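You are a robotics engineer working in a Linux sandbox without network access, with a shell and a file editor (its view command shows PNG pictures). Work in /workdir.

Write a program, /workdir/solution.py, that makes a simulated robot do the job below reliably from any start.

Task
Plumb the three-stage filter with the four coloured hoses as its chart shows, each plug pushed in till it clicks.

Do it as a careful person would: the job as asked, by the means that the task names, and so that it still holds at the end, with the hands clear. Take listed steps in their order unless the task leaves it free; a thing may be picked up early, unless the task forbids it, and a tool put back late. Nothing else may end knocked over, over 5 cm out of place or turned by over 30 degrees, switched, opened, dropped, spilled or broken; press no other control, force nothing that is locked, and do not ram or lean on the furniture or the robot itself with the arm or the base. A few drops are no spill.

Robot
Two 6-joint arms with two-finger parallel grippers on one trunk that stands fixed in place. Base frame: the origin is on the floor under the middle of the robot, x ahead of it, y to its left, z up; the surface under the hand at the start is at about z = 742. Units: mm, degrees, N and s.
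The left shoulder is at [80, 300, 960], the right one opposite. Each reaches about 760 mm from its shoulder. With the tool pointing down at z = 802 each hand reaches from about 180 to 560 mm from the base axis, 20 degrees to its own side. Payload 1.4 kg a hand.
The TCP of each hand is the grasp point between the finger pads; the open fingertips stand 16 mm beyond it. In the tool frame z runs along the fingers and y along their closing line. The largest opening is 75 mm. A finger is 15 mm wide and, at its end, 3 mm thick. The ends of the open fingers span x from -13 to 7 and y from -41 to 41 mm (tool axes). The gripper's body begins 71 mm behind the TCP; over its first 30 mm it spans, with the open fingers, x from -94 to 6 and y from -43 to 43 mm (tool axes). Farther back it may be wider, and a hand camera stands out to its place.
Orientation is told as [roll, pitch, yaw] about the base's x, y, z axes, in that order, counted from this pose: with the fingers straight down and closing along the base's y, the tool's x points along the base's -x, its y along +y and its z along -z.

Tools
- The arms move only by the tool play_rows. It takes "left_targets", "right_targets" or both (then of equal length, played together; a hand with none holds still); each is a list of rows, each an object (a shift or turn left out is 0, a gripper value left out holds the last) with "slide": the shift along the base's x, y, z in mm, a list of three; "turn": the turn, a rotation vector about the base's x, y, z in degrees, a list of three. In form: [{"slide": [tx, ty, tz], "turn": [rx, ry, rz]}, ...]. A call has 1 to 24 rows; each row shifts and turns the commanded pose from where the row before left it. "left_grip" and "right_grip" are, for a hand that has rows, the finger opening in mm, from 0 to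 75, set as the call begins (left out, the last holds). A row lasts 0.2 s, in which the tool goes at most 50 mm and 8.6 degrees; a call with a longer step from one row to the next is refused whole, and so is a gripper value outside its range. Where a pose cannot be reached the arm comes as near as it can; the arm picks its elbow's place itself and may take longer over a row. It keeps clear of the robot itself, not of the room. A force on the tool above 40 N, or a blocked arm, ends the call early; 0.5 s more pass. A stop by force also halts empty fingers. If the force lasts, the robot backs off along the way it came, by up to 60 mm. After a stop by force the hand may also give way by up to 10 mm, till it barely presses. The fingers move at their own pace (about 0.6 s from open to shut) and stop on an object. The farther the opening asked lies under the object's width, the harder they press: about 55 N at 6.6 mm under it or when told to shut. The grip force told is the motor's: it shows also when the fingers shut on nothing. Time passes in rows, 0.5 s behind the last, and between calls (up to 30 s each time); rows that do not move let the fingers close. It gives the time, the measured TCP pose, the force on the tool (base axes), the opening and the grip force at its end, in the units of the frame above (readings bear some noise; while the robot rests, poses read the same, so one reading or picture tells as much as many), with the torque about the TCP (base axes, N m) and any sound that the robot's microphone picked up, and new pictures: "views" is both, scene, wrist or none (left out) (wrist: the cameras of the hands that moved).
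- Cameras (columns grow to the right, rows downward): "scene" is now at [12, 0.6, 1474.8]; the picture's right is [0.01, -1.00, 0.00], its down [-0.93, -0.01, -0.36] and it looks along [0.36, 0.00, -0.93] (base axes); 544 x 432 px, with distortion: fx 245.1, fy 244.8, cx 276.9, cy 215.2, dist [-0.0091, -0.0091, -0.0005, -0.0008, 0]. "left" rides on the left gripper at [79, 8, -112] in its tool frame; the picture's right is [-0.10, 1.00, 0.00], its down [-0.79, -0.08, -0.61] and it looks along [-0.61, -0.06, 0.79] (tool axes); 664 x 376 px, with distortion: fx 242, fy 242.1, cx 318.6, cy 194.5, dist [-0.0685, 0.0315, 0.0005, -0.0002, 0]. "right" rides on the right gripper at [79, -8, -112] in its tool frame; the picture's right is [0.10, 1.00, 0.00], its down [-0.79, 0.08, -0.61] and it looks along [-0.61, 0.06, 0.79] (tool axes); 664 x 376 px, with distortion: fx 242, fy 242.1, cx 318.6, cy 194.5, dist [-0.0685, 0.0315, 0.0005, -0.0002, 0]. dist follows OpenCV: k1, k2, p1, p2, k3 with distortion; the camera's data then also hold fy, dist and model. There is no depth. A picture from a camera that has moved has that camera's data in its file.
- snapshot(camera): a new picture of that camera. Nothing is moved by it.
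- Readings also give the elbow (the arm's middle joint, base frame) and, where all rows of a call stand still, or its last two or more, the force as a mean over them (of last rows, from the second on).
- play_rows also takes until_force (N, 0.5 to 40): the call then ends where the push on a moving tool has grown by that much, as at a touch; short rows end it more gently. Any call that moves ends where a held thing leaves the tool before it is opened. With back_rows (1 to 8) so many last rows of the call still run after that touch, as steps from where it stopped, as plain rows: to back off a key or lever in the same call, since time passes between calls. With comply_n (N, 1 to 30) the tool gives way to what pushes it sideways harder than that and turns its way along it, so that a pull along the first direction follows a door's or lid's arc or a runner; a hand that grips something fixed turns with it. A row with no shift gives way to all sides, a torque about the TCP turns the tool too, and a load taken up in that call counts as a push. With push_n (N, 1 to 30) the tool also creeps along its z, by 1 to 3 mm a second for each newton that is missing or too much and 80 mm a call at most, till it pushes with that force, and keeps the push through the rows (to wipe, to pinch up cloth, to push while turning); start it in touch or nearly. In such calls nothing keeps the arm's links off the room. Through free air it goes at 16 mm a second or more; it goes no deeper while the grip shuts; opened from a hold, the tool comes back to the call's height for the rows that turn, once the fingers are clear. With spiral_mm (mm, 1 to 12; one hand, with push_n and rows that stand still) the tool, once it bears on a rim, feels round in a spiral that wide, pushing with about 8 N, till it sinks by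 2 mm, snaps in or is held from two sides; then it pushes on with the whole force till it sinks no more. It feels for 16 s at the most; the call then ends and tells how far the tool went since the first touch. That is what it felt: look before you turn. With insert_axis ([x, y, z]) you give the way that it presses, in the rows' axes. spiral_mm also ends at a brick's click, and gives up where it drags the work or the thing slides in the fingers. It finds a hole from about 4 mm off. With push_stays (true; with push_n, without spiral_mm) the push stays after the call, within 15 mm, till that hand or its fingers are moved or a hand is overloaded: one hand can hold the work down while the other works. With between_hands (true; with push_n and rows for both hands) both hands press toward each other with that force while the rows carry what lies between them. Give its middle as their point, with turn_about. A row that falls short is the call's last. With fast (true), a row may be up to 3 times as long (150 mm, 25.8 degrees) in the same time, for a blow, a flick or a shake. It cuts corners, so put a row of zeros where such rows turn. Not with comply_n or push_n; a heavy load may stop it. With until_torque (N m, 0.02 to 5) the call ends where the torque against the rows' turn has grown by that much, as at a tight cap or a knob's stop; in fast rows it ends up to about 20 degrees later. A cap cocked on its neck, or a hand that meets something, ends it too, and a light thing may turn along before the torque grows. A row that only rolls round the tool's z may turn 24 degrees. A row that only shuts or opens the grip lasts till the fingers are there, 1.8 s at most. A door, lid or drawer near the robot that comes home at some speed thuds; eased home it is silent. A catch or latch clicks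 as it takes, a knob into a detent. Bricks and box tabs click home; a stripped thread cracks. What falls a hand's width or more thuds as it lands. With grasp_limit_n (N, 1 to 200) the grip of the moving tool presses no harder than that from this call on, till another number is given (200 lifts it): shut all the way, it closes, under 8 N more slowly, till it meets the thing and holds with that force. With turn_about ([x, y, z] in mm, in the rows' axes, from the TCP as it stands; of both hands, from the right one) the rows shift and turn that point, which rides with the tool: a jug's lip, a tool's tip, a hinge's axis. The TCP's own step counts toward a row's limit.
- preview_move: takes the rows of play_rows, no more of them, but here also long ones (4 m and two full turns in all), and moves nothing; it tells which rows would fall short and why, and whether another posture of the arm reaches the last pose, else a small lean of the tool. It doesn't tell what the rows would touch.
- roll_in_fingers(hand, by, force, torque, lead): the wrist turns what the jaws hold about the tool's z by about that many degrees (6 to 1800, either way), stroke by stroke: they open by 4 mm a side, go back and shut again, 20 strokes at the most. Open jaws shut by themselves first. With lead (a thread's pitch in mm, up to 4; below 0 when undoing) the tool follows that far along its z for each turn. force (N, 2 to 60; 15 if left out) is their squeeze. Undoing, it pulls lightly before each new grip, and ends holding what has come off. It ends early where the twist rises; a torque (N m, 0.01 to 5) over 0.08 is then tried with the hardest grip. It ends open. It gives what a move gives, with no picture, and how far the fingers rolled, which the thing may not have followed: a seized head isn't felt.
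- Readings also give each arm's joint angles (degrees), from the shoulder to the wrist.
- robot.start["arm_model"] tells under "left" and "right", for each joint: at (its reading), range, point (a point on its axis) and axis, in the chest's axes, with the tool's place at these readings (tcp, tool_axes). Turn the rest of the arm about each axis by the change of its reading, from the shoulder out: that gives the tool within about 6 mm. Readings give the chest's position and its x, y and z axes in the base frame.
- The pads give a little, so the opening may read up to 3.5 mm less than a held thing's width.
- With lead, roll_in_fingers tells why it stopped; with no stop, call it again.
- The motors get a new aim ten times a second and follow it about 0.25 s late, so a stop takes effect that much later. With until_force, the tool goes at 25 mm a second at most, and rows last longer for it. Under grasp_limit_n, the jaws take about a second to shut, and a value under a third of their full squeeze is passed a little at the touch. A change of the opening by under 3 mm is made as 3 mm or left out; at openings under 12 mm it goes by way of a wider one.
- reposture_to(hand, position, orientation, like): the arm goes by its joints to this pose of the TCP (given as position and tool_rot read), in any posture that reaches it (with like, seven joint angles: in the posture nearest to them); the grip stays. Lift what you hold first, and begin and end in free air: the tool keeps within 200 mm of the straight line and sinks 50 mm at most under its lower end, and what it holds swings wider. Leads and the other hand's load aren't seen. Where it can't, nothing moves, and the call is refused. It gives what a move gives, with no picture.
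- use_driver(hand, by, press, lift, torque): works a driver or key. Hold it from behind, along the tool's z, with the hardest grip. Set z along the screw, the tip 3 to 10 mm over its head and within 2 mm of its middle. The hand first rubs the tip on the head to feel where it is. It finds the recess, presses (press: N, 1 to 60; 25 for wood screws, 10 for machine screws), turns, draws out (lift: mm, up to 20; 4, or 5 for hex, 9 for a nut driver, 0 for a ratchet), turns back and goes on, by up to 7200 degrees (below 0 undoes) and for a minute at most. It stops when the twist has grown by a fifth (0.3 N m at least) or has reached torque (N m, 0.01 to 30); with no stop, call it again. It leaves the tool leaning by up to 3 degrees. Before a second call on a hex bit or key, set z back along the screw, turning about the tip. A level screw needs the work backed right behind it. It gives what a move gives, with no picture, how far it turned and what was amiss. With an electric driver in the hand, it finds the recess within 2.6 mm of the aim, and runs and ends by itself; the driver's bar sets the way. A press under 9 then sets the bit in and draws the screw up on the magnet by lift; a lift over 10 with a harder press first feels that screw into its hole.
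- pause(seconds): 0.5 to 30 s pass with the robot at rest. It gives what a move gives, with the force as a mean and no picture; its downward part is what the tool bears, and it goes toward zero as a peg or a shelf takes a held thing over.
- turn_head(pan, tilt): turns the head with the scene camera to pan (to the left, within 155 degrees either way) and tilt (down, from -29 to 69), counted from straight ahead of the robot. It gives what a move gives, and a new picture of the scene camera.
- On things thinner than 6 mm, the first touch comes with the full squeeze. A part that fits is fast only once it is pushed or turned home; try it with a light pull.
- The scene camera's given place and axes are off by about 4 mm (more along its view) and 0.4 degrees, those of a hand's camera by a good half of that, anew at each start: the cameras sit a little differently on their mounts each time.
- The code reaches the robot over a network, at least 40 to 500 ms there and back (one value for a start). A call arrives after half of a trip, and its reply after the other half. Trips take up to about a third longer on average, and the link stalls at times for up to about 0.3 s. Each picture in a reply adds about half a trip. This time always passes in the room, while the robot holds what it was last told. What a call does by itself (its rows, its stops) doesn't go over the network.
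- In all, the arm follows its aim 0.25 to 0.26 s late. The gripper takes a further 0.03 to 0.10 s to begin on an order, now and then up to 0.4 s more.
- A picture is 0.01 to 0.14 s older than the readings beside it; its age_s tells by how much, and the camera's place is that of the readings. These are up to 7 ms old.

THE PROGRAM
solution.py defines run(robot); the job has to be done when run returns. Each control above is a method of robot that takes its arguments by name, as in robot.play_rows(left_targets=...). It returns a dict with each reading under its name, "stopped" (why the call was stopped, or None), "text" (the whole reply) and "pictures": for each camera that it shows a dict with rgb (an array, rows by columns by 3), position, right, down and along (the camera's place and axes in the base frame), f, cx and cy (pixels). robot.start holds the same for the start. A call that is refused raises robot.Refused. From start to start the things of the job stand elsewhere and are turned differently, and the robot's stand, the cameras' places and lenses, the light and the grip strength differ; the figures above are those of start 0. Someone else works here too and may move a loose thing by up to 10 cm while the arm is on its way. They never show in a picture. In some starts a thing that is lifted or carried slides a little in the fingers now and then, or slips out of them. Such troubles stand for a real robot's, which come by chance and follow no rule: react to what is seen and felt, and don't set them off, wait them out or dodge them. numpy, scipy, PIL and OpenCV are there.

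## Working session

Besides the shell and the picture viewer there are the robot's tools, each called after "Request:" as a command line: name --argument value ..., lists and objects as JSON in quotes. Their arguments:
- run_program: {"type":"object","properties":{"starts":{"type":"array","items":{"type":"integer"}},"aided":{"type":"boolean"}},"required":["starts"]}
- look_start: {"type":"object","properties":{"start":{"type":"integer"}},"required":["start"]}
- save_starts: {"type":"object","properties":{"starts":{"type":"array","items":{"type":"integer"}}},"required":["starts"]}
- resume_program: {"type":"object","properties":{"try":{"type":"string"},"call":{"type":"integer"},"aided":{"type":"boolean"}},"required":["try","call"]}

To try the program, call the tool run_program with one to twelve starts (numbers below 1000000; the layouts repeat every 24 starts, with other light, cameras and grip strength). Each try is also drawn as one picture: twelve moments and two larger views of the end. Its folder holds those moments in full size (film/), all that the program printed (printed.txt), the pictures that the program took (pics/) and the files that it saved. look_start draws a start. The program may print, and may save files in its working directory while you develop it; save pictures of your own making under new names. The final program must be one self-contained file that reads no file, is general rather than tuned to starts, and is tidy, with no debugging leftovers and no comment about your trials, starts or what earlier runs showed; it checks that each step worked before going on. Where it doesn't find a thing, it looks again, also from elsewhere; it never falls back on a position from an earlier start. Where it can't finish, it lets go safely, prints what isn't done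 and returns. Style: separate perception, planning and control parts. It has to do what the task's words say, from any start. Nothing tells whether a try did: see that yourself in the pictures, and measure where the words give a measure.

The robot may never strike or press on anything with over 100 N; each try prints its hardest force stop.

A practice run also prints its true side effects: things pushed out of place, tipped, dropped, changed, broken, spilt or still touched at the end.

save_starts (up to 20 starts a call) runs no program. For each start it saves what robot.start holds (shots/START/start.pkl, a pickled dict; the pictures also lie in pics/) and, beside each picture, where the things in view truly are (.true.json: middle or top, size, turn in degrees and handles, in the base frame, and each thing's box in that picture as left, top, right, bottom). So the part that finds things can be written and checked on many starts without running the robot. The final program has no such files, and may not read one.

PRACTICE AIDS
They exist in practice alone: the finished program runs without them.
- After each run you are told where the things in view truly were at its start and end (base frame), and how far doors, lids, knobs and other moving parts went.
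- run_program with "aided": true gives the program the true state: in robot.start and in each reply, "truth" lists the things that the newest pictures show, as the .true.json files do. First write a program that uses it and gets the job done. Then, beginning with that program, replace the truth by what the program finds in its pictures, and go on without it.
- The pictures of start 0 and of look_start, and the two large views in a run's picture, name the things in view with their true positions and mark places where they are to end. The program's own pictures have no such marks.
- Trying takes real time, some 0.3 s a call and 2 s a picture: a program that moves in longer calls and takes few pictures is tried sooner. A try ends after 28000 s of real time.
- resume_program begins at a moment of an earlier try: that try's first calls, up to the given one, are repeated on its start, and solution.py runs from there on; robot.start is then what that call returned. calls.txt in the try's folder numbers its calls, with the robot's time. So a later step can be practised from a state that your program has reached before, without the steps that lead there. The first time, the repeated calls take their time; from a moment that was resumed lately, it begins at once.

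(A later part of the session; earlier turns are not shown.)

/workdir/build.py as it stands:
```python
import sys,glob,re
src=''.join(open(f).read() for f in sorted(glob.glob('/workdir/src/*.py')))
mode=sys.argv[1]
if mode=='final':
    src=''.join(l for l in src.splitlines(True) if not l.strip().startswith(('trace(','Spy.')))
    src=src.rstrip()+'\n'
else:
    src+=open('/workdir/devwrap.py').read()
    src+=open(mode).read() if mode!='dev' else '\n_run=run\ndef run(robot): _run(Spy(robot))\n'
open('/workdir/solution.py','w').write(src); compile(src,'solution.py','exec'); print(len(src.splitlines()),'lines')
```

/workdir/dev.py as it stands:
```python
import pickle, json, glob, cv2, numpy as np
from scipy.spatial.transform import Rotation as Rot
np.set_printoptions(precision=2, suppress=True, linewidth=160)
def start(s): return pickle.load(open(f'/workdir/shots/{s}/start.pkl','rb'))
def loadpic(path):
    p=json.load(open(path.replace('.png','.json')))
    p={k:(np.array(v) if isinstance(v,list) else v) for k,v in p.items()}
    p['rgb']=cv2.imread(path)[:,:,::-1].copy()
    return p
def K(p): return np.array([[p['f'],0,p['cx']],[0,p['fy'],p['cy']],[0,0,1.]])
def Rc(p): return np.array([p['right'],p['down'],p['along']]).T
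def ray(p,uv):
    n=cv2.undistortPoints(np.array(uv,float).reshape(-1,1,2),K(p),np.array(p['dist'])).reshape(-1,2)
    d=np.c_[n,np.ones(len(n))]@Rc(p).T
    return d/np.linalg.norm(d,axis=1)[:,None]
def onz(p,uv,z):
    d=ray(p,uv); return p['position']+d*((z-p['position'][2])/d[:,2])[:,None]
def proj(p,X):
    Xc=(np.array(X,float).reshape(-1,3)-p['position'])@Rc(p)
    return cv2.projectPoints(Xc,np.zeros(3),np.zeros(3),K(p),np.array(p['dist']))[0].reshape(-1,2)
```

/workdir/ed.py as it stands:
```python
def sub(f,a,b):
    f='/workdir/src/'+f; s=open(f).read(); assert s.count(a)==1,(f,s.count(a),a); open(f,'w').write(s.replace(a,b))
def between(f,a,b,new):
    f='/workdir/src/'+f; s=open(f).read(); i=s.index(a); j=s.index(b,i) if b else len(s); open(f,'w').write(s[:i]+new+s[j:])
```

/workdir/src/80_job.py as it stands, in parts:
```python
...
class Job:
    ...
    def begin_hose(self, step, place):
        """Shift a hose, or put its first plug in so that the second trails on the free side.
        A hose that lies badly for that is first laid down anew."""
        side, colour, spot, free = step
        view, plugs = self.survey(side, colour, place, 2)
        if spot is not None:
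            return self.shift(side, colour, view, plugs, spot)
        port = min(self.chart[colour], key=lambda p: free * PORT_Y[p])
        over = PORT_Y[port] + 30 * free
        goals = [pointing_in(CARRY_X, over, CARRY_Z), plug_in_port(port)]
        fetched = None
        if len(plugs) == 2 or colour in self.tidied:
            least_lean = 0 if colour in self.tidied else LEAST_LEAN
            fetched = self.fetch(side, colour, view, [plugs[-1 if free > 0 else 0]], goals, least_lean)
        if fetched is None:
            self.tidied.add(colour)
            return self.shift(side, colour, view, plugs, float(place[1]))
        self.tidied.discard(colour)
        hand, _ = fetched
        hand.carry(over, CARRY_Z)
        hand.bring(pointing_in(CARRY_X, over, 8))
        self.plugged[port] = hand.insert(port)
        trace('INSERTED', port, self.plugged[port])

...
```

Request:
run_program --starts '[9,0,8,11,12,19]' --aided true

```text
start 9: the program crashed; ended at 52 s after 35 calls; force stops 0; side effects: none; picture: runs/016_start9/film.png
truly, at the start (base frame, mm): red hose middle [323.0, 6.0, 746.0]; red hose plug middle [422.0, 27.0, 749.0], turned 85.0 degrees; red hose plug middle [416.0, -33.0, 749.0], turned 85.0 degrees; yellow hose middle [229.0, 177.0, 747.0]; yellow hose plug middle [289.0, 255.0, 750.0], turned 127.0 degrees; yellow hose plug middle [304.0, 234.0, 750.0], turned 144.0 degrees; green hose middle [285.0, -75.0, 746.0]; green hose plug middle [385.0, -91.0, 749.0], turned 64.0 degrees; green hose plug middle [358.0, -145.0, 749.0], turned 64.0 degrees; blue hose middle [244.0, 141.0, 749.0]; blue hose plug middle [347.0, 121.0, 749.0], turned 62.0 degrees; blue hose plug middle [303.0, 56.0, 750.0], turned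 53.0 degrees; scaled disc middle [365.0, -325.0, 750.0], turned -90.0 degrees; knurled nut middle [425.0, -455.0, 890.0], turned -90.0 degrees; spray guard middle [425.0, -455.0, 872.0], turned -90.0 degrees; black disc middle [425.0, -455.0, 868.0], turned -90.0 degrees
truly, at the end (base frame, mm): red hose middle [323.0, 6.0, 746.0]; red hose plug middle [422.0, 27.0, 750.0], turned 85.0 degrees; red hose plug middle [416.0, -33.0, 750.0], turned 85.0 degrees; yellow hose middle [253.0, 154.0, 746.0]; yellow hose plug middle [291.0, 275.0, 750.0], turned 142.0 degrees; yellow hose plug middle [372.0, 99.0, 749.0], turned 81.0 degrees; green hose middle [285.0, -75.0, 746.0]; green hose plug middle [385.0, -91.0, 749.0], turned 64.0 degrees; green hose plug middle [358.0, -145.0, 749.0], turned 64.0 degrees; blue hose middle [241.0, 133.0, 749.0]; blue hose plug middle [346.0, 120.0, 749.0], turned 66.0 degrees; blue hose plug middle [305.0, 54.0, 750.0], turned 60.0 degrees; knurled nut middle [425.0, -455.0, 890.0], turned -90.0 degrees; spray guard middle [425.0, -455.0, 872.0], turned -90.0 degrees; black disc middle [425.0, -455.0, 868.0], turned -90.0 degrees; scrap tray middle [335.0, -600.0, 756.0], turned -90.0 degrees
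Traceback (most recent call last):
  File "solution.py", line 1836, in run
    def run(robot): _run(Spy(robot))
                    ~~~~^^^^^^^^^^^^
  File "solution.py", line 1802, in run
    job.work()
    ~~~~~~~~^^
  File "solution.py", line 1778, in work
    if not self.next_step():
           ~~~~~~~~~~~~~~^^
  File "solution.py", line 1756, in next_step
    self.begin_hose(step, places[step.colour])
    ~~~~~~~~~~~~~~~^^^^^^^^^^^^^^^^^^^^^^^^^^^
  File "solution.py", line 1642, in begin_hose
    view, plugs = self.survey(side, colour, place, 2)
                  ~~~~~~~~~~~^^^^^^^^^^^^^^^^^^^^^^^^
  File "solution.py", line 1600, in survey
    view, plugs = self.take(side).survey(colour, place, count)
                  ~~~~~~~~~^^^^^^
  File "solution.py", line 1517, in take
    return self.hands[side]
           ~~~~~~~~~~^^^^^^
KeyError: 'red'

start 0: the program crashed; ended at 45 s after 34 calls; force stops 0; side effects: none; picture: runs/016_start0/film.png
truly, at the start (base frame, mm): red hose middle [234.0, 62.0, 746.0]; red hose plug middle [328.0, 98.0, 749.0], turned 94.0 degrees; red hose plug middle [332.0, 38.0, 749.0], turned 94.0 degrees; yellow hose middle [274.0, 296.0, 748.0]; yellow hose plug middle [365.0, 332.0, 749.0], turned 95.0 degrees; yellow hose plug middle [370.0, 301.0, 750.0], turned 110.0 degrees; green hose middle [276.0, -59.0, 746.0]; green hose plug middle [372.0, -89.0, 749.0], turned 55.0 degrees; green hose plug middle [338.0, -138.0, 749.0], turned 55.0 degrees; blue hose middle [253.0, 236.0, 748.0]; blue hose plug middle [351.0, 223.0, 750.0], turned 65.0 degrees; blue hose plug middle [334.0, 176.0, 749.0], turned 70.0 degrees; knurled nut middle [375.0, -405.0, 890.0], turned -90.0 degrees; spray guard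 middle [375.0, -405.0, 872.0], turned -90.0 degrees; black disc middle [375.0, -405.0, 868.0], turned -90.0 degrees; scaled disc middle [315.0, -275.0, 750.0], turned -90.0 degrees
truly, at the end (base frame, mm): red hose middle [234.0, 62.0, 746.0]; red hose plug middle [328.0, 98.0, 749.0], turned 94.0 degrees; red hose plug middle [332.0, 38.0, 749.0], turned 94.0 degrees; yellow hose middle [279.0, 266.0, 746.0]; yellow hose plug middle [373.0, 335.0, 750.0], turned 107.0 degrees; yellow hose plug middle [369.0, 192.0, 749.0], turned 69.0 degrees; green hose middle [276.0, -59.0, 746.0]; green hose plug middle [372.0, -89.0, 749.0], turned 55.0 degrees; green hose plug middle [338.0, -138.0, 749.0], turned 55.0 degrees; blue hose middle [253.0, 236.0, 748.0]; blue hose plug middle [352.0, 223.0, 750.0], turned 65.0 degrees; blue hose plug middle [333.0, 174.0, 749.0], turned 69.0 degrees; knurled nut middle [375.0, -405.0, 890.0], turned -90.0 degrees; spray guard middle [375.0, -405.0, 872.0], turned -90.0 degrees; black disc middle [375.0, -405.0, 868.0], turned -90.0 degrees; scrap tray middle [285.0, -550.0, 756.0], turned -90.0 degrees
Traceback (most recent call last):
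  File "solution.py", line 1836, in run
    def run(robot): _run(Spy(robot))
                    ~~~~^^^^^^^^^^^^
  File "solution.py", line 1802, in run
    job.work()
    ~~~~~~~~^^
  File "solution.py", line 1778, in work
    if not self.next_step():
           ~~~~~~~~~~~~~~^^
  File "solution.py", line 1756, in next_step
    self.begin_hose(step, places[step.colour])
    ~~~~~~~~~~~~~~~^^^^^^^^^^^^^^^^^^^^^^^^^^^
  File "solution.py", line 1642, in begin_hose
    view, plugs = self.survey(side, colour, place, 2)
                  ~~~~~~~~~~~^^^^^^^^^^^^^^^^^^^^^^^^
  File "solution.py", line 1600, in survey
    view, plugs = self.take(side).survey(colour, place, count)
                  ~~~~~~~~~^^^^^^
  File "solution.py", line 1517, in take
    return self.hands[side]
           ~~~~~~~~~~^^^^^^
KeyError: 'red'

start 8: the program crashed; ended at 180 s after 110 calls; force stops 0; side effects: none; picture: runs/016_start8/film.png
truly, at the start (base frame, mm): red hose middle [297.0, 32.0, 748.0]; red hose plug middle [374.0, -28.0, 750.0], turned 36.0 degrees; red hose plug middle [347.0, -52.0, 749.0], turned 47.0 degrees; yellow hose middle [268.0, 230.0, 746.0]; yellow hose plug middle [369.0, 224.0, 749.0], turned 69.0 degrees; yellow hose plug middle [348.0, 168.0, 749.0], turned 69.0 degrees; green hose middle [312.0, -160.0, 746.0]; green hose plug middle [410.0, -188.0, 749.0], turned 57.0 degrees; green hose plug middle [377.0, -238.0, 749.0], turned 57.0 degrees; blue hose middle [326.0, 80.0, 748.0]; blue hose plug middle [419.0, 103.0, 749.0], turned 89.0 degrees; blue hose plug middle [422.0, 84.0, 750.0], turned 107.0 degrees; scaled disc middle [365.0, -375.0, 750.0], turned -90.0 degrees; knurled nut middle [425.0, -505.0, 890.0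], turned -90.0 degrees; spray guard middle [425.0, -505.0, 872.0], turned -90.0 degrees; black disc middle [425.0, -505.0, 868.0], turned -90.0 degrees
truly, at the end (base frame, mm): red hose middle [294.0, 32.0, 748.0]; red hose plug middle [366.0, -32.0, 750.0], turned 33.0 degrees; red hose plug middle [343.0, -52.0, 750.0], turned 46.0 degrees; yellow hose middle [268.0, 230.0, 746.0]; yellow hose plug middle [369.0, 224.0, 749.0], turned 69.0 degrees; yellow hose plug middle [348.0, 168.0, 749.0], turned 69.0 degrees; green hose middle [312.0, -160.0, 746.0]; green hose plug middle [410.0, -188.0, 749.0], turned 57.0 degrees; green hose plug middle [377.0, -238.0, 749.0], turned 57.0 degrees; blue hose middle [328.0, 35.0, 746.0]; blue hose plug middle [432.0, 106.0, 750.0], turned 106.0 degrees; blue hose plug middle [393.0, -74.0, 749.0], turned 48.0 degrees; knurled nut middle [425.0, -505.0, 890.0], turned -90.0 degrees; spray guard middle [425.0, -505.0, 872.0], turned -90.0 degrees; black disc middle [425.0, -505.0, 868.0], turned -90.0 degrees; scaled disc middle [365.0, -375.0, 750.0], turned -90.0 degrees
Traceback (most recent call last):
  File "solution.py", line 1836, in run
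    def run(robot): _run(Spy(robot))
                    ~~~~^^^^^^^^^^^^
  File "solution.py", line 1802, in run
    job.work()
    ~~~~~~~~^^
  File "solution.py", line 1778, in work
    if not self.next_step():
           ~~~~~~~~~~~~~~^^
  File "solution.py", line 1756, in next_step
    self.begin_hose(step, places[step.colour])
    ~~~~~~~~~~~~~~~^^^^^^^^^^^^^^^^^^^^^^^^^^^
  File "solution.py", line 1642, in begin_hose
    view, plugs = self.survey(side, colour, place, 2)
                  ~~~~~~~~~~~^^^^^^^^^^^^^^^^^^^^^^^^
  File "solution.py", line 1600, in survey
    view, plugs = self.take(side).survey(colour, place, count)
                  ~~~~~~~~~^^^^^^
  File "solution.py", line 1517, in take
    return self.hands[side]
           ~~~~~~~~~~^^^^^^
KeyError: 'red'

start 11: the program crashed; ended at 71 s after 36 calls; force stops 0; side effects: none; picture: runs/016_start11/film.png
truly, at the start (base frame, mm): red hose middle [292.0, 1.0, 746.0]; red hose plug middle [393.0, -6.0, 749.0], turned 69.0 degrees; red hose plug middle [371.0, -62.0, 749.0], turned 69.0 degrees; yellow hose middle [294.0, 151.0, 748.0]; yellow hose plug middle [366.0, 218.0, 749.0], turned 118.0 degrees; yellow hose plug middle [377.0, 197.0, 750.0], turned 136.0 degrees; green hose middle [273.0, -92.0, 746.0]; green hose plug middle [369.0, -123.0, 749.0], turned 55.0 degrees; green hose plug middle [335.0, -172.0, 749.0], turned 55.0 degrees; blue hose middle [305.0, 91.0, 748.0]; blue hose plug middle [406.0, 80.0, 749.0], turned 65.0 degrees; blue hose plug middle [379.0, 23.0, 749.0], turned 65.0 degrees; scaled disc middle [365.0, -375.0, 750.0], turned -90.0 degrees; knurled nut middle [425.0, -505.0, 890.0], turned -90.0 degrees; spray guard middle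 [425.0, -505.0, 872.0], turned -90.0 degrees; black disc middle [425.0, -505.0, 868.0], turned -90.0 degrees
truly, at the end (base frame, mm): red hose middle [292.0, 1.0, 746.0]; red hose plug middle [393.0, -6.0, 749.0], turned 69.0 degrees; red hose plug middle [371.0, -62.0, 749.0], turned 69.0 degrees; yellow hose middle [312.0, 117.0, 746.0]; yellow hose plug middle [372.0, 226.0, 750.0], turned 131.0 degrees; yellow hose plug middle [421.0, 50.0, 749.0], turned 75.0 degrees; green hose middle [273.0, -92.0, 746.0]; green hose plug middle [369.0, -123.0, 749.0], turned 55.0 degrees; green hose plug middle [335.0, -172.0, 749.0], turned 55.0 degrees; blue hose middle [304.0, 91.0, 748.0]; blue hose plug middle [405.0, 79.0, 750.0], turned 65.0 degrees; blue hose plug middle [379.0, 21.0, 750.0], turned 64.0 degrees; knurled nut middle [425.0, -505.0, 890.0], turned -90.0 degrees; spray guard middle [425.0, -505.0, 872.0], turned -90.0 degrees; black disc middle [425.0, -505.0, 868.0], turned -90.0 degrees; scrap tray middle [335.0, -650.0, 756.0], turned -90.0 degrees
Traceback (most recent call last):
  File "solution.py", line 1836, in run
    def run(robot): _run(Spy(robot))
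                    ~~~~^^^^^^^^^^^^
  File "solution.py", line 1802, in run
    job.work()
    ~~~~~~~~^^
  File "solution.py", line 1778, in work
    if not self.next_step():
           ~~~~~~~~~~~~~~^^
  File "solution.py", line 1756, in next_step
    self.begin_hose(step, places[step.colour])
    ~~~~~~~~~~~~~~~^^^^^^^^^^^^^^^^^^^^^^^^^^^
  File "solution.py", line 1642, in begin_hose
    view, plugs = self.survey(side, colour, place, 2)
                  ~~~~~~~~~~~^^^^^^^^^^^^^^^^^^^^^^^^
  File "solution.py", line 1600, in survey
    view, plugs = self.take(side).survey(colour, place, count)
                  ~~~~~~~~~^^^^^^
  File "solution.py", line 1517, in take
    return self.hands[side]
           ~~~~~~~~~~^^^^^^
KeyError: 'red'

start 12: the program crashed; ended at 17 s after 9 calls; force stops 0; side effects: none; picture: runs/016_start12/film.png
truly, at the start (base frame, mm): red hose middle [326.0, 20.0, 746.0]; red hose plug middle [415.0, 65.0, 749.0], turned 101.0 degrees; red hose plug middle [426.0, 14.0, 749.0], turned 104.0 degrees; yellow hose middle [288.0, 325.0, 746.0]; yellow hose plug middle [387.0, 345.0, 749.0], turned 84.0 degrees; yellow hose plug middle [381.0, 286.0, 749.0], turned 84.0 degrees; green hose middle [285.0, 2.0, 748.0]; green hose plug middle [369.0, -46.0, 750.0], turned 44.0 degrees; green hose plug middle [351.0, -71.0, 749.0], turned 57.0 degrees; blue hose middle [267.0, 191.0, 746.0]; blue hose plug middle [368.0, 202.0, 749.0], turned 79.0 degrees; blue hose plug middle [356.0, 143.0, 749.0], turned 79.0 degrees; knurled nut middle [425.0, -405.0, 890.0], turned -90.0 degrees; spray guard middle [425.0, -405.0, 872.0], turned -90.0 degrees; black disc middle [425.0, -405.0, 868.0], turned -90.0 degrees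; scaled disc middle [365.0, -275.0, 750.0], turned -90.0 degrees
truly, at the end (base frame, mm): red hose middle [326.0, 20.0, 746.0]; red hose plug middle [415.0, 65.0, 749.0], turned 101.0 degrees; red hose plug middle [426.0, 14.0, 749.0], turned 104.0 degrees; yellow hose middle [288.0, 325.0, 746.0]; yellow hose plug middle [387.0, 345.0, 749.0], turned 84.0 degrees; yellow hose plug middle [381.0, 286.0, 749.0], turned 84.0 degrees; green hose middle [285.0, 2.0, 748.0]; green hose plug middle [369.0, -46.0, 750.0], turned 44.0 degrees; green hose plug middle [351.0, -71.0, 749.0], turned 57.0 degrees; blue hose middle [267.0, 191.0, 746.0]; blue hose plug middle [368.0, 202.0, 749.0], turned 79.0 degrees; blue hose plug middle [356.0, 143.0, 749.0], turned 79.0 degrees; knurled nut middle [425.0, -405.0, 890.0], turned -90.0 degrees; spray guard middle [425.0, -405.0, 872.0], turned -90.0 degrees; black disc middle [425.0, -405.0, 868.0], turned -90.0 degrees; scrap tray middle [335.0, -550.0, 756.0], turned -90.0 degrees
Traceback (most recent call last):
  File "solution.py", line 1836, in run
    def run(robot): _run(Spy(robot))
                    ~~~~^^^^^^^^^^^^
  File "solution.py", line 1802, in run
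    job.work()
    ~~~~~~~~^^
  File "solution.py", line 1778, in work
    if not self.next_step():
           ~~~~~~~~~~~~~~^^
  File "solution.py", line 1756, in next_step
    self.begin_hose(step, places[step.colour])
    ~~~~~~~~~~~~~~~^^^^^^^^^^^^^^^^^^^^^^^^^^^
  File "solution.py", line 1642, in begin_hose
    view, plugs = self.survey(side, colour, place, 2)
                  ~~~~~~~~~~~^^^^^^^^^^^^^^^^^^^^^^^^
  File "solution.py", line 1600, in survey
    view, plugs = self.take(side).survey(colour, place, count)
                  ~~~~~~~~~^^^^^^
  File "solution.py", line 1517, in take
    return self.hands[side]
           ~~~~~~~~~~^^^^^^
KeyError: 'green'

start 19: the program crashed; ended at 15 s after 9 calls; force stops 0; side effects: none; picture: runs/016_start19/film.png
truly, at the start (base frame, mm): red hose middle [316.0, -149.0, 749.0]; red hose plug middle [398.0, -90.0, 749.0], turned -36.0 degrees; red hose plug middle [347.0, -52.0, 751.0], turned -36.0 degrees; yellow hose middle [259.0, 106.0, 748.0]; yellow hose plug middle [364.0, 108.0, 749.0], turned 73.0 degrees; yellow hose plug middle [333.0, 33.0, 750.0], turned 64.0 degrees; green hose middle [319.0, -243.0, 746.0]; green hose plug middle [416.0, -241.0, 749.0], turned 73.0 degrees; green hose plug middle [411.0, -285.0, 749.0], turned 81.0 degrees; blue hose middle [328.0, 44.0, 746.0]; blue hose plug middle [426.0, 65.0, 749.0], turned 83.0 degrees; blue hose plug middle [422.0, 5.0, 749.0], turned 85.0 degrees; scaled disc middle [365.0, -475.0, 750.0], turned -90.0 degrees; short divider middle [615.0, 413.0, 771.0], turned 0.0 degrees; long divider middle [615.0, 447.0, 771.0], turned 0.0 degrees; short divider middle [615.0, 481.0, 771.0], turned 0.0 degrees
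truly, at the end (base frame, mm): red hose middle [316.0, -149.0, 749.0]; red hose plug middle [398.0, -90.0, 749.0], turned -36.0 degrees; red hose plug middle [347.0, -52.0, 751.0], turned -36.0 degrees; yellow hose middle [259.0, 106.0, 748.0]; yellow hose plug middle [364.0, 108.0, 749.0], turned 73.0 degrees; yellow hose plug middle [333.0, 33.0, 750.0], turned 64.0 degrees; green hose middle [319.0, -243.0, 746.0]; green hose plug middle [416.0, -241.0, 749.0], turned 73.0 degrees; green hose plug middle [411.0, -285.0, 749.0], turned 81.0 degrees; blue hose middle [328.0, 44.0, 746.0]; blue hose plug middle [426.0, 65.0, 749.0], turned 83.0 degrees; blue hose plug middle [422.0, 5.0, 749.0], turned 85.0 degrees; knurled nut middle [425.0, -605.0, 890.0], turned -90.0 degrees; spray guard middle [425.0, -605.0, 872.0], turned -90.0 degrees; black disc middle [425.0, -605.0, 868.0], turned -90.0 degrees; scaled disc middle [365.0, -475.0, 750.0], turned -90.0 degrees
Traceback (most recent call last):
  File "solution.py", line 1836, in run
    def run(robot): _run(Spy(robot))
                    ~~~~^^^^^^^^^^^^
  File "solution.py", line 1802, in run
    job.work()
    ~~~~~~~~^^
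  File "solution.py", line 1778, in work
    if not self.next_step():
           ~~~~~~~~~~~~~~^^
  File "solution.py", line 1756, in next_step
    self.begin_hose(step, places[step.colour])
    ~~~~~~~~~~~~~~~^^^^^^^^^^^^^^^^^^^^^^^^^^^
  File "solution.py", line 1642, in begin_hose
    view, plugs = self.survey(side, colour, place, 2)
                  ~~~~~~~~~~~^^^^^^^^^^^^^^^^^^^^^^^^
  File "solution.py", line 1600, in survey
    view, plugs = self.take(side).survey(colour, place, count)
                  ~~~~~~~~~^^^^^^
  File "solution.py", line 1517, in take
    return self.hands[side]
           ~~~~~~~~~~^^^^^^
KeyError: 'red'
```

```bash
cd /workdir && python - <<'E'
from ed import *
sub('80_job.py','side, colour, spot, free = step','colour, side, spot, free = step')
E
python build.py dev; for s in 9 0 8 11 12 19; do echo == $s; grep -E "^    (places|crossings|unhook|plan|grasp)|Trying|stopped|thud|SHORT" runs/016_start$s/log.txt | cut -c1-330; done
```

```text
1836 lines
== 9
    places {'red': [-58.0, -63.0], 'yellow': [-180.0, 183.0], 'green': [-106.0, -177.0], 'blue': [-154.0, 33.0]}
    crossings [('blue', 'yellow', [-273.0, 127.0]), ('blue', 'yellow', [-268.0, 67.0]), ('yellow', 'blue', [-219.0, 110.0]), ('blue', 'yellow', [-266.0, 54.0]), ('yellow', 'blue', [-224.0, 99.0])]
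    unhook yellow [-269.    82.8 -121.5] [-129.1  131.9  -82.5] yaw 26.2 rise 0.0 sc 0.00 [-106.9   70.7  -82.5] yaw -1.1 rise 0.0 sc 0.00 [-110.    10.2  -82.5] yaw -24.5 rise 0.0 sc 0.00
    grasp 1.17 left [-170.9  174.1 -118.1] yaw 53.6 rise -3.0 sc 1.10 Grasp(lean=35, roll=0, left=10.5, right=19.0)
    places {'red': [-57.0, -63.0], 'yellow': [-146.0, 126.0], 'green': [-106.0, -177.0], 'blue': [-153.0, 30.0]}
    crossings [('blue', 'yellow', [-260.0, 120.0]), ('blue', 'yellow', [-263.0, 116.0])]
    plan 3.34 [('red', 'left', 365, None), ('green', 'right', -52.5, None), ('blue', 'right', None, -1), ('green', 'left', None, 1), ('yellow', 'left', None, 1), ('red', 'left', None, 1)]
== 0
    places {'red': [-93.0, -40.0], 'yellow': [-56.0, 207.0], 'green': [-68.0, -216.0], 'blue': [-81.0, 93.0]}
    crossings [('blue', 'yellow', [-216.0, 141.0]), ('yellow', 'blue', [-168.0, 131.0])]
    unhook yellow [-216.2  140.7 -121.5] [-48.3 152.5 -82.5] yaw 5.2 rise 0.0 sc 0.00 [-50.8 113.6 -82.5] yaw -8.8 rise 0.0 sc 0.00 [-60.   81.5 -82.5] yaw -20.7 rise 0.0 sc 0.00
    grasp 0.17 left [ -54.9  191.2 -118.4] yaw 19.1 rise -3.4 sc 1.10 Grasp(lean=35, roll=0, left=13.5, right=19.0)
    places {'red': [-94.0, -40.0], 'yellow': [-52.0, 154.0], 'green': [-68.0, -216.0], 'blue': [-82.0, 93.0]}
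    crossings [('blue', 'yellow', [-214.0, 160.0]), ('blue', 'yellow', [-225.0, 152.0])]
    plan 2.26 [('red', 'left', 365, None), ('green', 'right', -52.5, None), ('blue', 'left', None, -1), ('green', 'left', None, 1), ('yellow', 'left', None, 1), ('red', 'left', None, 1)]
== 8
    places {'red': [-112.0, -46.0], 'yellow': [-116.0, 188.0], 'green': [-80.0, -220.0], 'blue': [-51.0, 84.0]}
    crossings [('red', 'blue', [-197.0, 92.0]), ('blue', 'red', [-151.0, 59.0]), ('red', 'blue', [-213.0, 94.0]), ('blue', 'red', [-163.0, 59.0])]
    unhook blue [-205.3   93.2 -121.5] [-46.4  20.  -82.5] yaw -9.4 rise 0.0 sc 0.00 [-60.2 -39.  -82.5] yaw -35.3 rise 0.0 sc 0.00 [-89.7 -87.6 -82.5] yaw -57.4 rise 0.0 sc 0.00
    grasp 1.33 left [ -52.8   74.1 -118.9] yaw 16.4 rise -1.4 sc 0.94 Grasp(lean=35, roll=0, left=10.0, right=19.0)
    places {'red': [-112.0, -48.0], 'yellow': [-116.0, 188.0], 'green': [-80.0, -220.0], 'blue': [-64.0, 12.0]}
    crossings [('red', 'blue', [-169.0, 85.0]), ('red', 'blue', [-185.0, 86.0]), ('blue', 'red', [-124.0, -36.0])]
    unhook blue [-177.1   85.6 -121.5] [-89.6 -81.1 -82.5] yaw -51.6 rise 0.0 sc 0.00 [-92.8 -86.5 -82.5] yaw -59.0 rise 0.0 sc 0.00 [-95.8 -91.1 -82.5] yaw -65.3 rise 0.0 sc 0.00
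    grasp 0.6 right [ -86.6  -75.6 -117.6] yaw -44.2 rise 3.7 sc 1.05 Grasp(lean=28, roll=0, left=19.0, right=19.0)
    places {'red': [-117.0, -46.0], 'yellow': [-116.0, 188.0], 'green': [-80.0, -220.0], 'blue': [-64.0, 10.0]}
    crossings [('blue', 'red', [-163.0, -19.0]), ('red', 'blue', [-180.0, 65.0]), ('blue', 'red', [-166.0, -14.0]), ('red', 'blue', [-187.0, 72.0])]
    unhook blue [-183.6   68.1 -121.5] [-88.4 -81.9 -82.5] yaw -49.6 rise 0.0 sc 0.00 [-92.8 -85.9 -82.5] yaw -55.8 rise 0.0 sc 0.00 [-96.7 -89.3 -82.5] yaw -61.1 rise 0.0 sc 0.00
    grasp 0.0 right [ -84.2  -77.7 -117.7] yaw -43.4 rise 3.4 sc 1.07 Grasp(lean=35, roll=0, left=19.0, right=19.0)
    places {'red': [-118.0, -45.0], 'yellow': [-116.0, 188.0], 'green': [-80.0, -220.0], 'blue': [-63.0, 9.0]}
    crossings [('blue', 'red', [-165.0, -21.0]), ('red', 'blue', [-181.0, 61.0]), ('blue', 'red', [-167.0, -15.0]), ('red', 'blue', [-187.0, 70.0])]
    unhook blue [-183.9   65.8 -121.5] [-89.6 -83.8 -82.5] yaw -50.3 rise 0.0 sc 0.00 [-94.  -86.9 -82.5] yaw -56.1 rise 0.0 sc 0.00 [-97.9 -89.5 -82.5] yaw -61.0 rise 0.0 sc 0.00
    grasp 0.0 right [ -85.3  -80.5 -117.9] yaw -44.6 rise 3.0 sc 1.05 Grasp(lean=35, roll=0, left=19.0, right=19.0)
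    places {'red': [-120.0, -45.0], 'yellow': [-116.0, 188.0], 'green': [-80.0, -220.0], 'blue': [-63.0, 9.0]}
    crossings [('blue', 'red', [-161.0, -25.0]), ('red', 'blue', [-174.0, 56.0]), ('blue', 'red', [-166.0, -18.0]), ('red', 'blue', [-183.0, 65.0])]
    plan 23.38 [('red', 'left', 365, None), ('blue', 'left', 52.5, None), ('green', 'right', -52.5, None), ('blue', 'right', None, -1), ('green', 'right', None, 1), ('yellow', 'left', None, 1), ('red', 'left', None, 1)]
== 11
    places {'red': [-94.0, -40.0], 'yellow': [-105.0, 196.0], 'green': [-122.0, -154.0], 'blue': [-86.0, 46.0]}
    crossings [('blue', 'yellow', [-226.0, 91.0]), ('yellow', 'blue', [-164.0, 104.0]), ('blue', 'yellow', [-218.0, 89.0]), ('yellow', 'blue', [-160.0, 102.0])]
    unhook yellow [-221.8   90.  -121.5] [-67.9 140.7 -82.5] yaw 22.7 rise 0.0 sc 0.00 [-54.9  84.5 -82.5] yaw 0.2 rise 0.0 sc 0.00 [-60.   34.  -82.5] yaw -19.1 rise 0.0 sc 0.00
    grasp 1.33 left [ -98.5  187.4 -117.7] yaw 45.1 rise -2.8 sc 1.09 Grasp(lean=35, roll=0, left=10.0, right=19.0)
    places {'red': [-94.0, -40.0], 'yellow': [-80.0, 128.0], 'green': [-122.0, -154.0], 'blue': [-82.0, 44.0]}
34 65.0 l 6 [290.7, -68.8, 927.6] [0.1, 4.8, -2.1] F [-1.4, 2.5, 0.1] gap 75.0 0.1   SHORT left hand out of reach, approached as far as the arm can: row 6 (row 6: joint 4 at its end (1 is at the shoulder); short by 24.0 mm and 0.0 degrees)
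    crossings [('blue', 'yellow', [-214.0, 93.0]), ('blue', 'yellow', [-212.0, 86.0])]
    plan 2.25 [('red', 'left', 365, None), ('blue', 'right', -245, None), ('yellow', 'left', None, 1), ('red', 'left', None, 1), ('green', 'right', None, -1), ('blue', 'right', None, -1)]
== 12
    places {'red': [-57.0, -70.0], 'yellow': [-94.0, 210.0], 'green': [-117.0, -165.0], 'blue': [-117.0, 66.0]}
    crossings [('green', 'red', [-210.0, -59.0]), ('green', 'red', [-162.0, -104.0]), ('green', 'red', [-195.0, -58.0]), ('green', 'red', [-147.0, -108.0])]
    plan 3.32 [('green', 'right', -245, None), ('red', 'left', 365, None), ('green', 'right', -52.5, None), ('blue', 'left', None, -1), ('green', 'left', None, 1), ('yellow', 'left', None, 1), ('red', 'left', None, 1)]
== 19
    places {'red': [-106.0, 14.0], 'yellow': [-130.0, 165.0], 'green': [-63.0, -176.0], 'blue': [-54.0, 129.0]}
    crossings [('yellow', 'blue', [-204.0, 158.0]), ('yellow', 'blue', [-215.0, 156.0])]
    plan 4.79 [('red', 'left', 365, None), ('green', 'right', -52.5, None), ('yellow', 'right', -158.5, None), ('blue', 'right', -245, None), ('yellow', 'right', None, 1), ('green', 'right', None, -1), ('blue', 'right', None, -1), ('red', 'left', None, 1)]
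```

View /workdir/runs/016_start8/film.png

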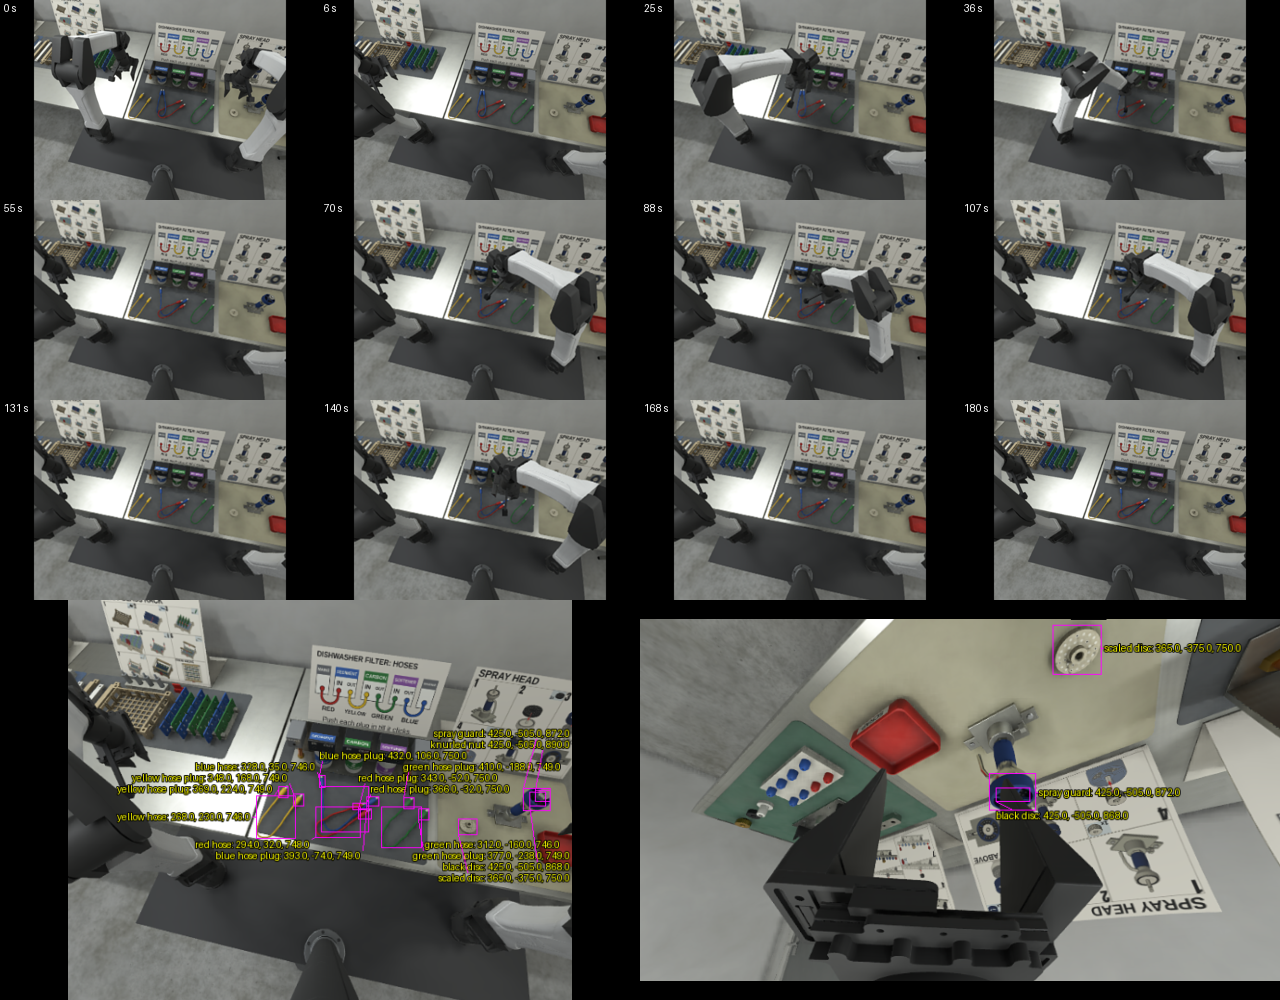

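```bash
cd /workdir && cat mos.py; grep -n "snapshot\|crossings" runs/016_start8/log.txt | cut -c1-60 | head -40; ls runs/016_start8/pics | grep png | head -50
```

```text
import sys,cv2,numpy as np,glob
d=sys.argv[1]; out=[]
for n in sys.argv[2:]:
    f=glob.glob(f'{d}/pics/{int(n.rstrip("lrs")):03d}_{n[-1] if n[-1] in "lrs" else "[lr]"}*.png')[0]
    a=cv2.imread(f)
    a=a[::-1,::-1].copy() if 'scene' not in f else cv2.resize(a[70:258,106:438],(664,376),interpolation=cv2.INTER_CUBIC)
    cv2.putText(a,n,(5,370),0,.7,(0,255,255),2); out.append(a)
if len(out)%2: out.append(out[0]*0)
cv2.imwrite('/workdir/v/a.png',np.vstack([np.hstack(out[i:i+2]) for i in range(0,len(out),2)]))
3:3 None snapshot scene  
5:4 None snapshot scene  
8:6 None snapshot right  
10:8 None snapshot right  
11:    crossings [('red', 'blue', [-197.0, 92.0]), ('blue', 
14:11 None snapshot left [([419.0, 103.0, 749.0], 89.0, 90),
18:13 None snapshot left [([419.0, 103.0, 749.0], 89.0, 90),
27:17 None snapshot left [([419.0, 103.0, 749.0], 89.0, 90),
37:22 None snapshot left [([419.0, 106.0, 750.0], 87.0, 90),
42:25 None snapshot left [([430.0, 111.0, 750.0], 102.0, 90)
48:30 None snapshot scene [([431.0, 107.0, 750.0], 104.0, 90
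51:32 None snapshot right [([431.0, 107.0, 750.0], 104.0, 90
53:34 None snapshot right [([431.0, 107.0, 750.0], 104.0, 90
54:    crossings [('red', 'blue', [-169.0, 85.0]), ('red', '
56:36 None snapshot right [([431.0, 107.0, 750.0], 104.0, 90
60:38 None snapshot right [([431.0, 107.0, 750.0], 104.0, 90
69:42 None snapshot right [([431.0, 107.0, 750.0], 104.0, 90
78:47 None snapshot right [([431.0, 109.0, 750.0], 104.0, 90
83:50 None snapshot right [([431.0, 109.0, 750.0], 103.0, 90
89:55 None snapshot scene [([431.0, 107.0, 750.0], 103.0, 90
92:57 None snapshot right [([431.0, 107.0, 750.0], 103.0, 90
94:59 None snapshot right [([431.0, 107.0, 750.0], 103.0, 90
95:    crossings [('blue', 'red', [-163.0, -19.0]), ('red', 
97:61 None snapshot right [([431.0, 107.0, 750.0], 103.0, 90
101:63 None snapshot right [([431.0, 107.0, 750.0], 103.0, 9
110:67 None snapshot right [([431.0, 107.0, 750.0], 103.0, 9
119:72 None snapshot right [([431.0, 109.0, 750.0], 104.0, 9
124:75 None snapshot right [([431.0, 108.0, 750.0], 104.0, 9
130:80 None snapshot scene [([431.0, 106.0, 750.0], 104.0, 9
133:82 None snapshot right [([431.0, 106.0, 750.0], 104.0, 9
135:84 None snapshot right [([431.0, 106.0, 750.0], 104.0, 9
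136:    crossings [('blue', 'red', [-165.0, -21.0]), ('red',
138:86 None snapshot right [([431.0, 106.0, 750.0], 104.0, 9
142:88 None snapshot right [([431.0, 106.0, 750.0], 104.0, 9
151:92 None snapshot right [([431.0, 106.0, 750.0], 104.0, 9
160:97 None snapshot right [([431.0, 108.0, 750.0], 105.0, 9
165:100 None snapshot right [([431.0, 108.0, 750.0], 105.0, 
171:105 None snapshot scene [([432.0, 106.0, 750.0], 106.0, 
174:107 None snapshot right [([432.0, 106.0, 750.0], 106.0, 
176:109 None snapshot right [([432.0, 106.0, 750.0], 106.0, 
000_left.png
000_right.png
000_scene.png
004_scene.png
005_scene.png
007_right.png
010_right.png
014_left.png
017_left.png
022_left.png
028_left.png
032_left.png
039_scene.png
041_right.png
044_right.png
046_right.png
048_right.png
053_right.png
059_right.png
063_right.png
069_scene.png
071_right.png
074_right.png
076_right.png
078_right.png
083_right.png
089_right.png
093_right.png
099_scene.png
101_right.png
103_right.png
106_right.png
108_right.png
113_right.png
118_right.png
122_right.png
128_scene.png
130_right.png
132_right.png
```

```bash
cd /workdir && python mos.py runs/016_start8 7 10 41 44 71 74
```

```text
(no output)
```

View /workdir/v/a.png

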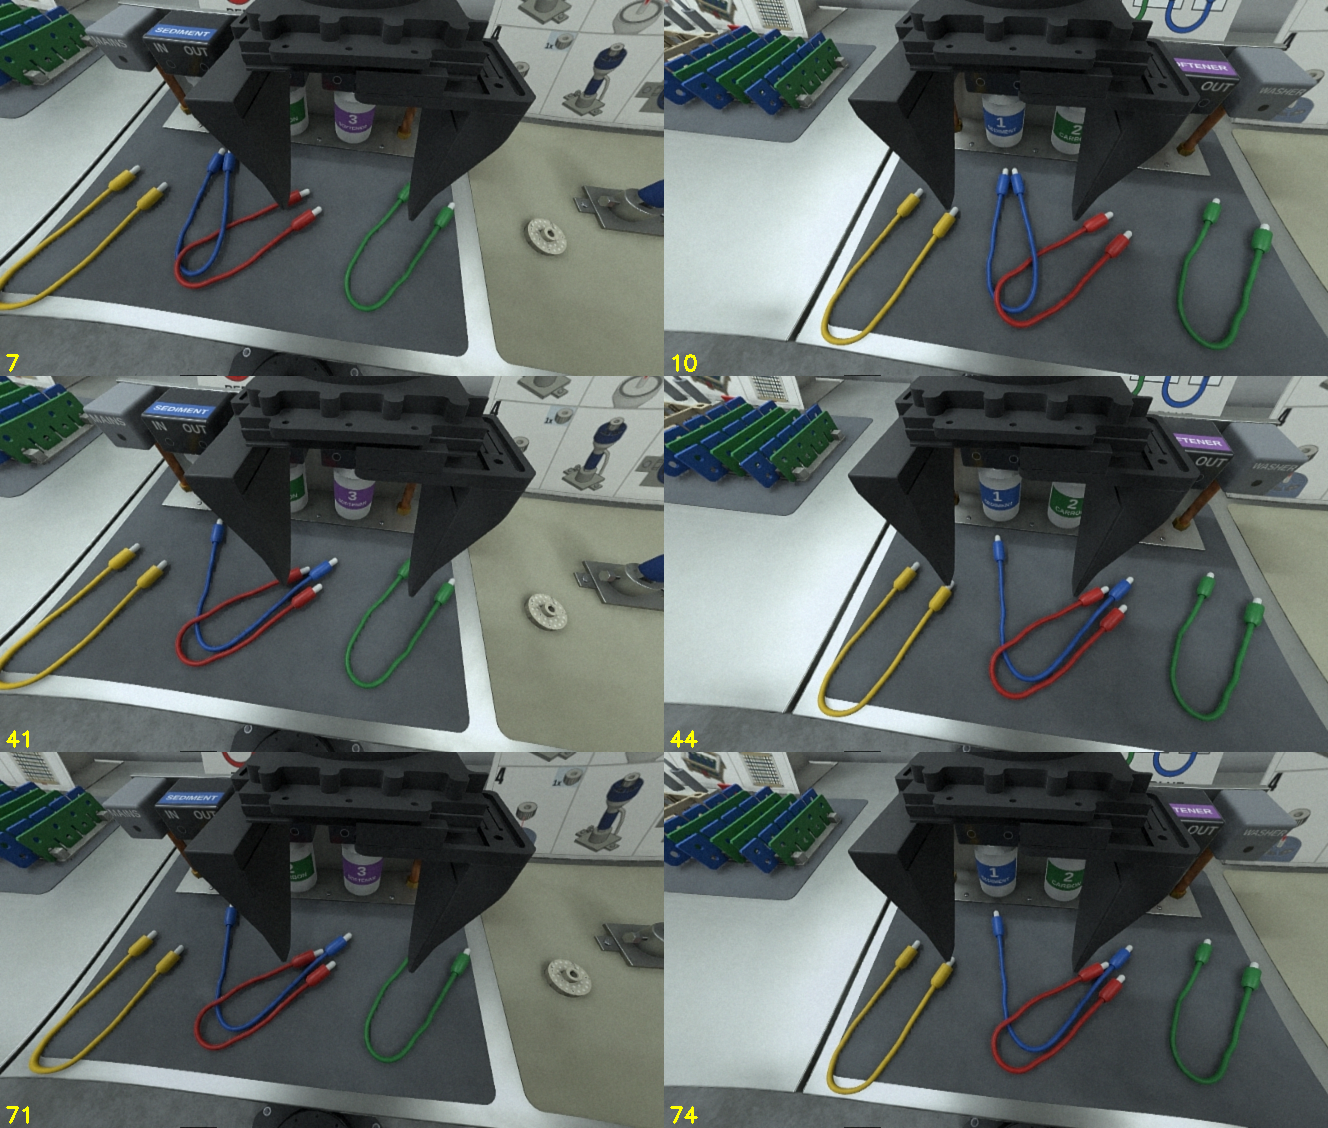

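```bash
cd /workdir && cat lib.py | head -60; grep -l find_crossings t*.py e*.py; ls runs | tail -30; cat src/30_view.py
```

```text
from dev import *
import time
for f in sorted(glob.glob('/workdir/src/*.py')): exec(compile(open(f).read(),f,'exec'))
NOM={s:Pose([79,8*g,-112],Rotation.from_matrix(np.array([[-.097*g,.995,0],[-.787,-.077*g,-.612],[-.609,-.06*g,.791]]).T).as_matrix()) for s,g in(('left',1),('right',-1))}
def wview(f,U,gap=75):
    v=View(loadpic(f)); v.pose=U.inverse()@v.pose
    v.hide(gripper_parts(gap),NOM['left' if 'left' in f else 'right'],1); return v
def sheet(ims,cols=2,name='a'):
    ims=list(ims)
    while len(ims)%cols: ims.append(ims[0]*0)
    cv2.imwrite(f'/workdir/v/{name}.png',np.vstack([np.hstack(ims[i:i+cols]) for i in range(0,len(ims),cols)]))
def draw(im,v,p,col=(255,0,255),k=1):
    fr=p.frame()
    for pts in (BODY_POINTS,STEM_POINTS):
        h=cv2.convexHull(((v.project(fr.out(pts))+.5)*k-.5).astype(np.float32))
        cv2.polylines(im,[np.round(h*8).astype(np.int32)],True,col,1,cv2.LINE_AA,3)
def ps(p): return '%s yaw %.1f rise %.1f sc %.2f'%(np.round(p.centre,1),*angles_of(p.direction),p.score)
def trace(*a): print('    ',*a)
t22.py
002_start1
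003_start4
004_start4
005_start4
006_start4
007_start4
008_start4
009_start4
010_start4
011_start4
012_start4
013_start4
014_start0
014_start1
014_start8
014_start9
015_start0
015_start11
015_start12
015_start19
015_start3
015_start6
015_start8
015_start9
016_start0
016_start11
016_start12
016_start19
016_start8
016_start9
# ---------------------------------------------------------------- perception: pictures


def white_balanced(rgb):
    """The picture with the cast taken out that its grey parts show."""
    image = rgb.astype(np.float32)
    some = image[::4, ::4].reshape(-1, 3)
    usable = (some.min(axis=1) > 35) & (some.max(axis=1) < 235) & (some.min(axis=1) > 0.6 * some.max(axis=1))
    if usable.sum() > 200:
        image /= np.median(some[usable] / some[usable].mean(axis=1, keepdims=True), axis=0)
    return image


class View:
    """A picture, its lens, and the pose of its camera in the frame that is worked in."""

    def __init__(self, picture, pose=None):
        self.rgb = np.ascontiguousarray(picture['rgb'])
        self.height, self.width = self.rgb.shape[:2]
        self.focal = np.array([picture['f'], picture.get('fy', picture['f'])], float)
        self.middle = np.array([picture['cx'], picture['cy']], float)
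        self.dist = np.array(picture.get('dist', np.zeros(5)), float)
        axes = np.array([picture['right'], picture['down'], picture['along']], float).T
        self.pose = pose or Pose(picture['position'], Rotation.from_matrix(axes).as_matrix())
        self.hidden = np.zeros((self.height, self.width), bool)
        self.marks, self.located = [], False
        self.balanced = white_balanced(self.rgb)
        red, green, blue = np.moveaxis(self.balanced, 2, 0)
        self.chroma = (red - (green + blue) / 2, (green - blue) * 0.866)
        self.white = self.balanced.min(axis=2)
        self.purities = {}

    def strength(self, colour):
        """How much of this colour each pixel holds, in grey levels."""
        c, s = np.cos(np.radians(HUES[colour])), np.sin(np.radians(HUES[colour]))
        along = self.chroma[0] * c + self.chroma[1] * s
        aside = np.abs(self.chroma[1] * c - self.chroma[0] * s)
        return np.maximum(along - 1.5 * np.maximum(aside - 0.2 * np.abs(along), 0), 0).astype(np.float32)

    def purity(self, colour, floor=6):
        """The part of each pixel's brightness that is of this colour; dark pixels count as floor brighter."""
        if (colour, floor) not in self.purities:
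            strength = cv2.GaussianBlur(self.strength(colour), (0, 0), 0.6)
            level = cv2.GaussianBlur(self.balanced.max(axis=2), (0, 0), 0.6)
            self.purities[colour, floor] = strength / (level + floor)
        return self.purities[colour, floor]

    def share(self, colour):
        """How surely each pixel is of this colour (0 to 1), whatever the shade."""
        return np.clip((self.purity(colour, 15) - 0.16) / 0.2, 0, 1)

    def project(self, points, pose=None):
        q = (pose or self.pose).into(points)
        n = np.clip(q[..., :2] / np.maximum(q[..., 2:], 1.0), -2.5, 2.5)
        x, y = n[..., 0], n[..., 1]
        k1, k2, p1, p2, k3 = self.dist
        r2 = x * x + y * y
        radial = 1 + r2 * (k1 + r2 * (k2 + r2 * k3))
        bent = np.stack([x * radial + 2 * p1 * x * y + p2 * (r2 + 2 * x * x),
                         y * radial + p1 * (r2 + 2 * y * y) + 2 * p2 * x * y], axis=-1)
        return bent * self.focal + self.middle

    def rays(self, pixels):
        lens = np.array([[self.focal[0], 0, self.middle[0]], [0, self.focal[1], self.middle[1]], [0, 0, 1]])
        n = cv2.undistortPoints(np.asarray(pixels, float).reshape(-1, 1, 2), lens, self.dist).reshape(-1, 2)
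        d = np.c_[n, np.ones(len(n))] @ self.pose.R.T
        return d / np.linalg.norm(d, axis=1, keepdims=True)

    def at_height(self, pixels, z):
        d = self.rays(pixels)
        return self.pose.p + d * ((z - self.pose.p[2]) / np.minimum(d[:, 2:], -1e-3))

    def inside(self, pixels, border=1):
        return ((pixels >= border) & (pixels <= (self.width - 1 - border, self.height - 1 - border))).all(axis=-1)

    def hide(self, parts, pose, grow=0):
        """Mark the pixels that convex parts cover, as seen from this pose."""
        cover = np.zeros(self.hidden.shape, np.uint8)
        for corners in parts:
            hull = cv2.convexHull(np.round(self.project(corners, pose)).astype(np.int32))
            cv2.fillConvexPoly(cover, hull, 1)
        self.hidden |= cv2.dilate(cover, np.ones((2 * grow + 1,) * 2, np.uint8)) > 0


def sample(image, pixels):
    """Bilinear values of an image at an array of pixel places."""
    flat = np.asarray(pixels, np.float32).reshape(-1, 2)
    count = len(flat)
    flat = np.pad(flat, ((0, -count % 1000), (0, 0))).reshape(-1, 1000, 2)
    values = cv2.remap(image, flat, None, cv2.INTER_LINEAR, borderMode=cv2.BORDER_REPLICATE)
    return values.reshape((-1,) + image.shape[2:])[:count].reshape(pixels.shape[:-1] + image.shape[2:])


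def summit(scores, row, column):
    """The place of a peak in a score map, to a part of a pixel, as (column, row)."""
    place = np.array([column, row], float)
    for axis, line in enumerate((scores[row, column - 1:column + 2], scores[row - 1:row + 2, column])):
        if len(line) == 3 and line[0] - 2 * line[1] + line[2] < -1e-9:
            place[axis] += np.clip(0.5 * (line[0] - line[2]) / (line[0] - 2 * line[1] + line[2]), -0.5, 0.5)
    return place
```

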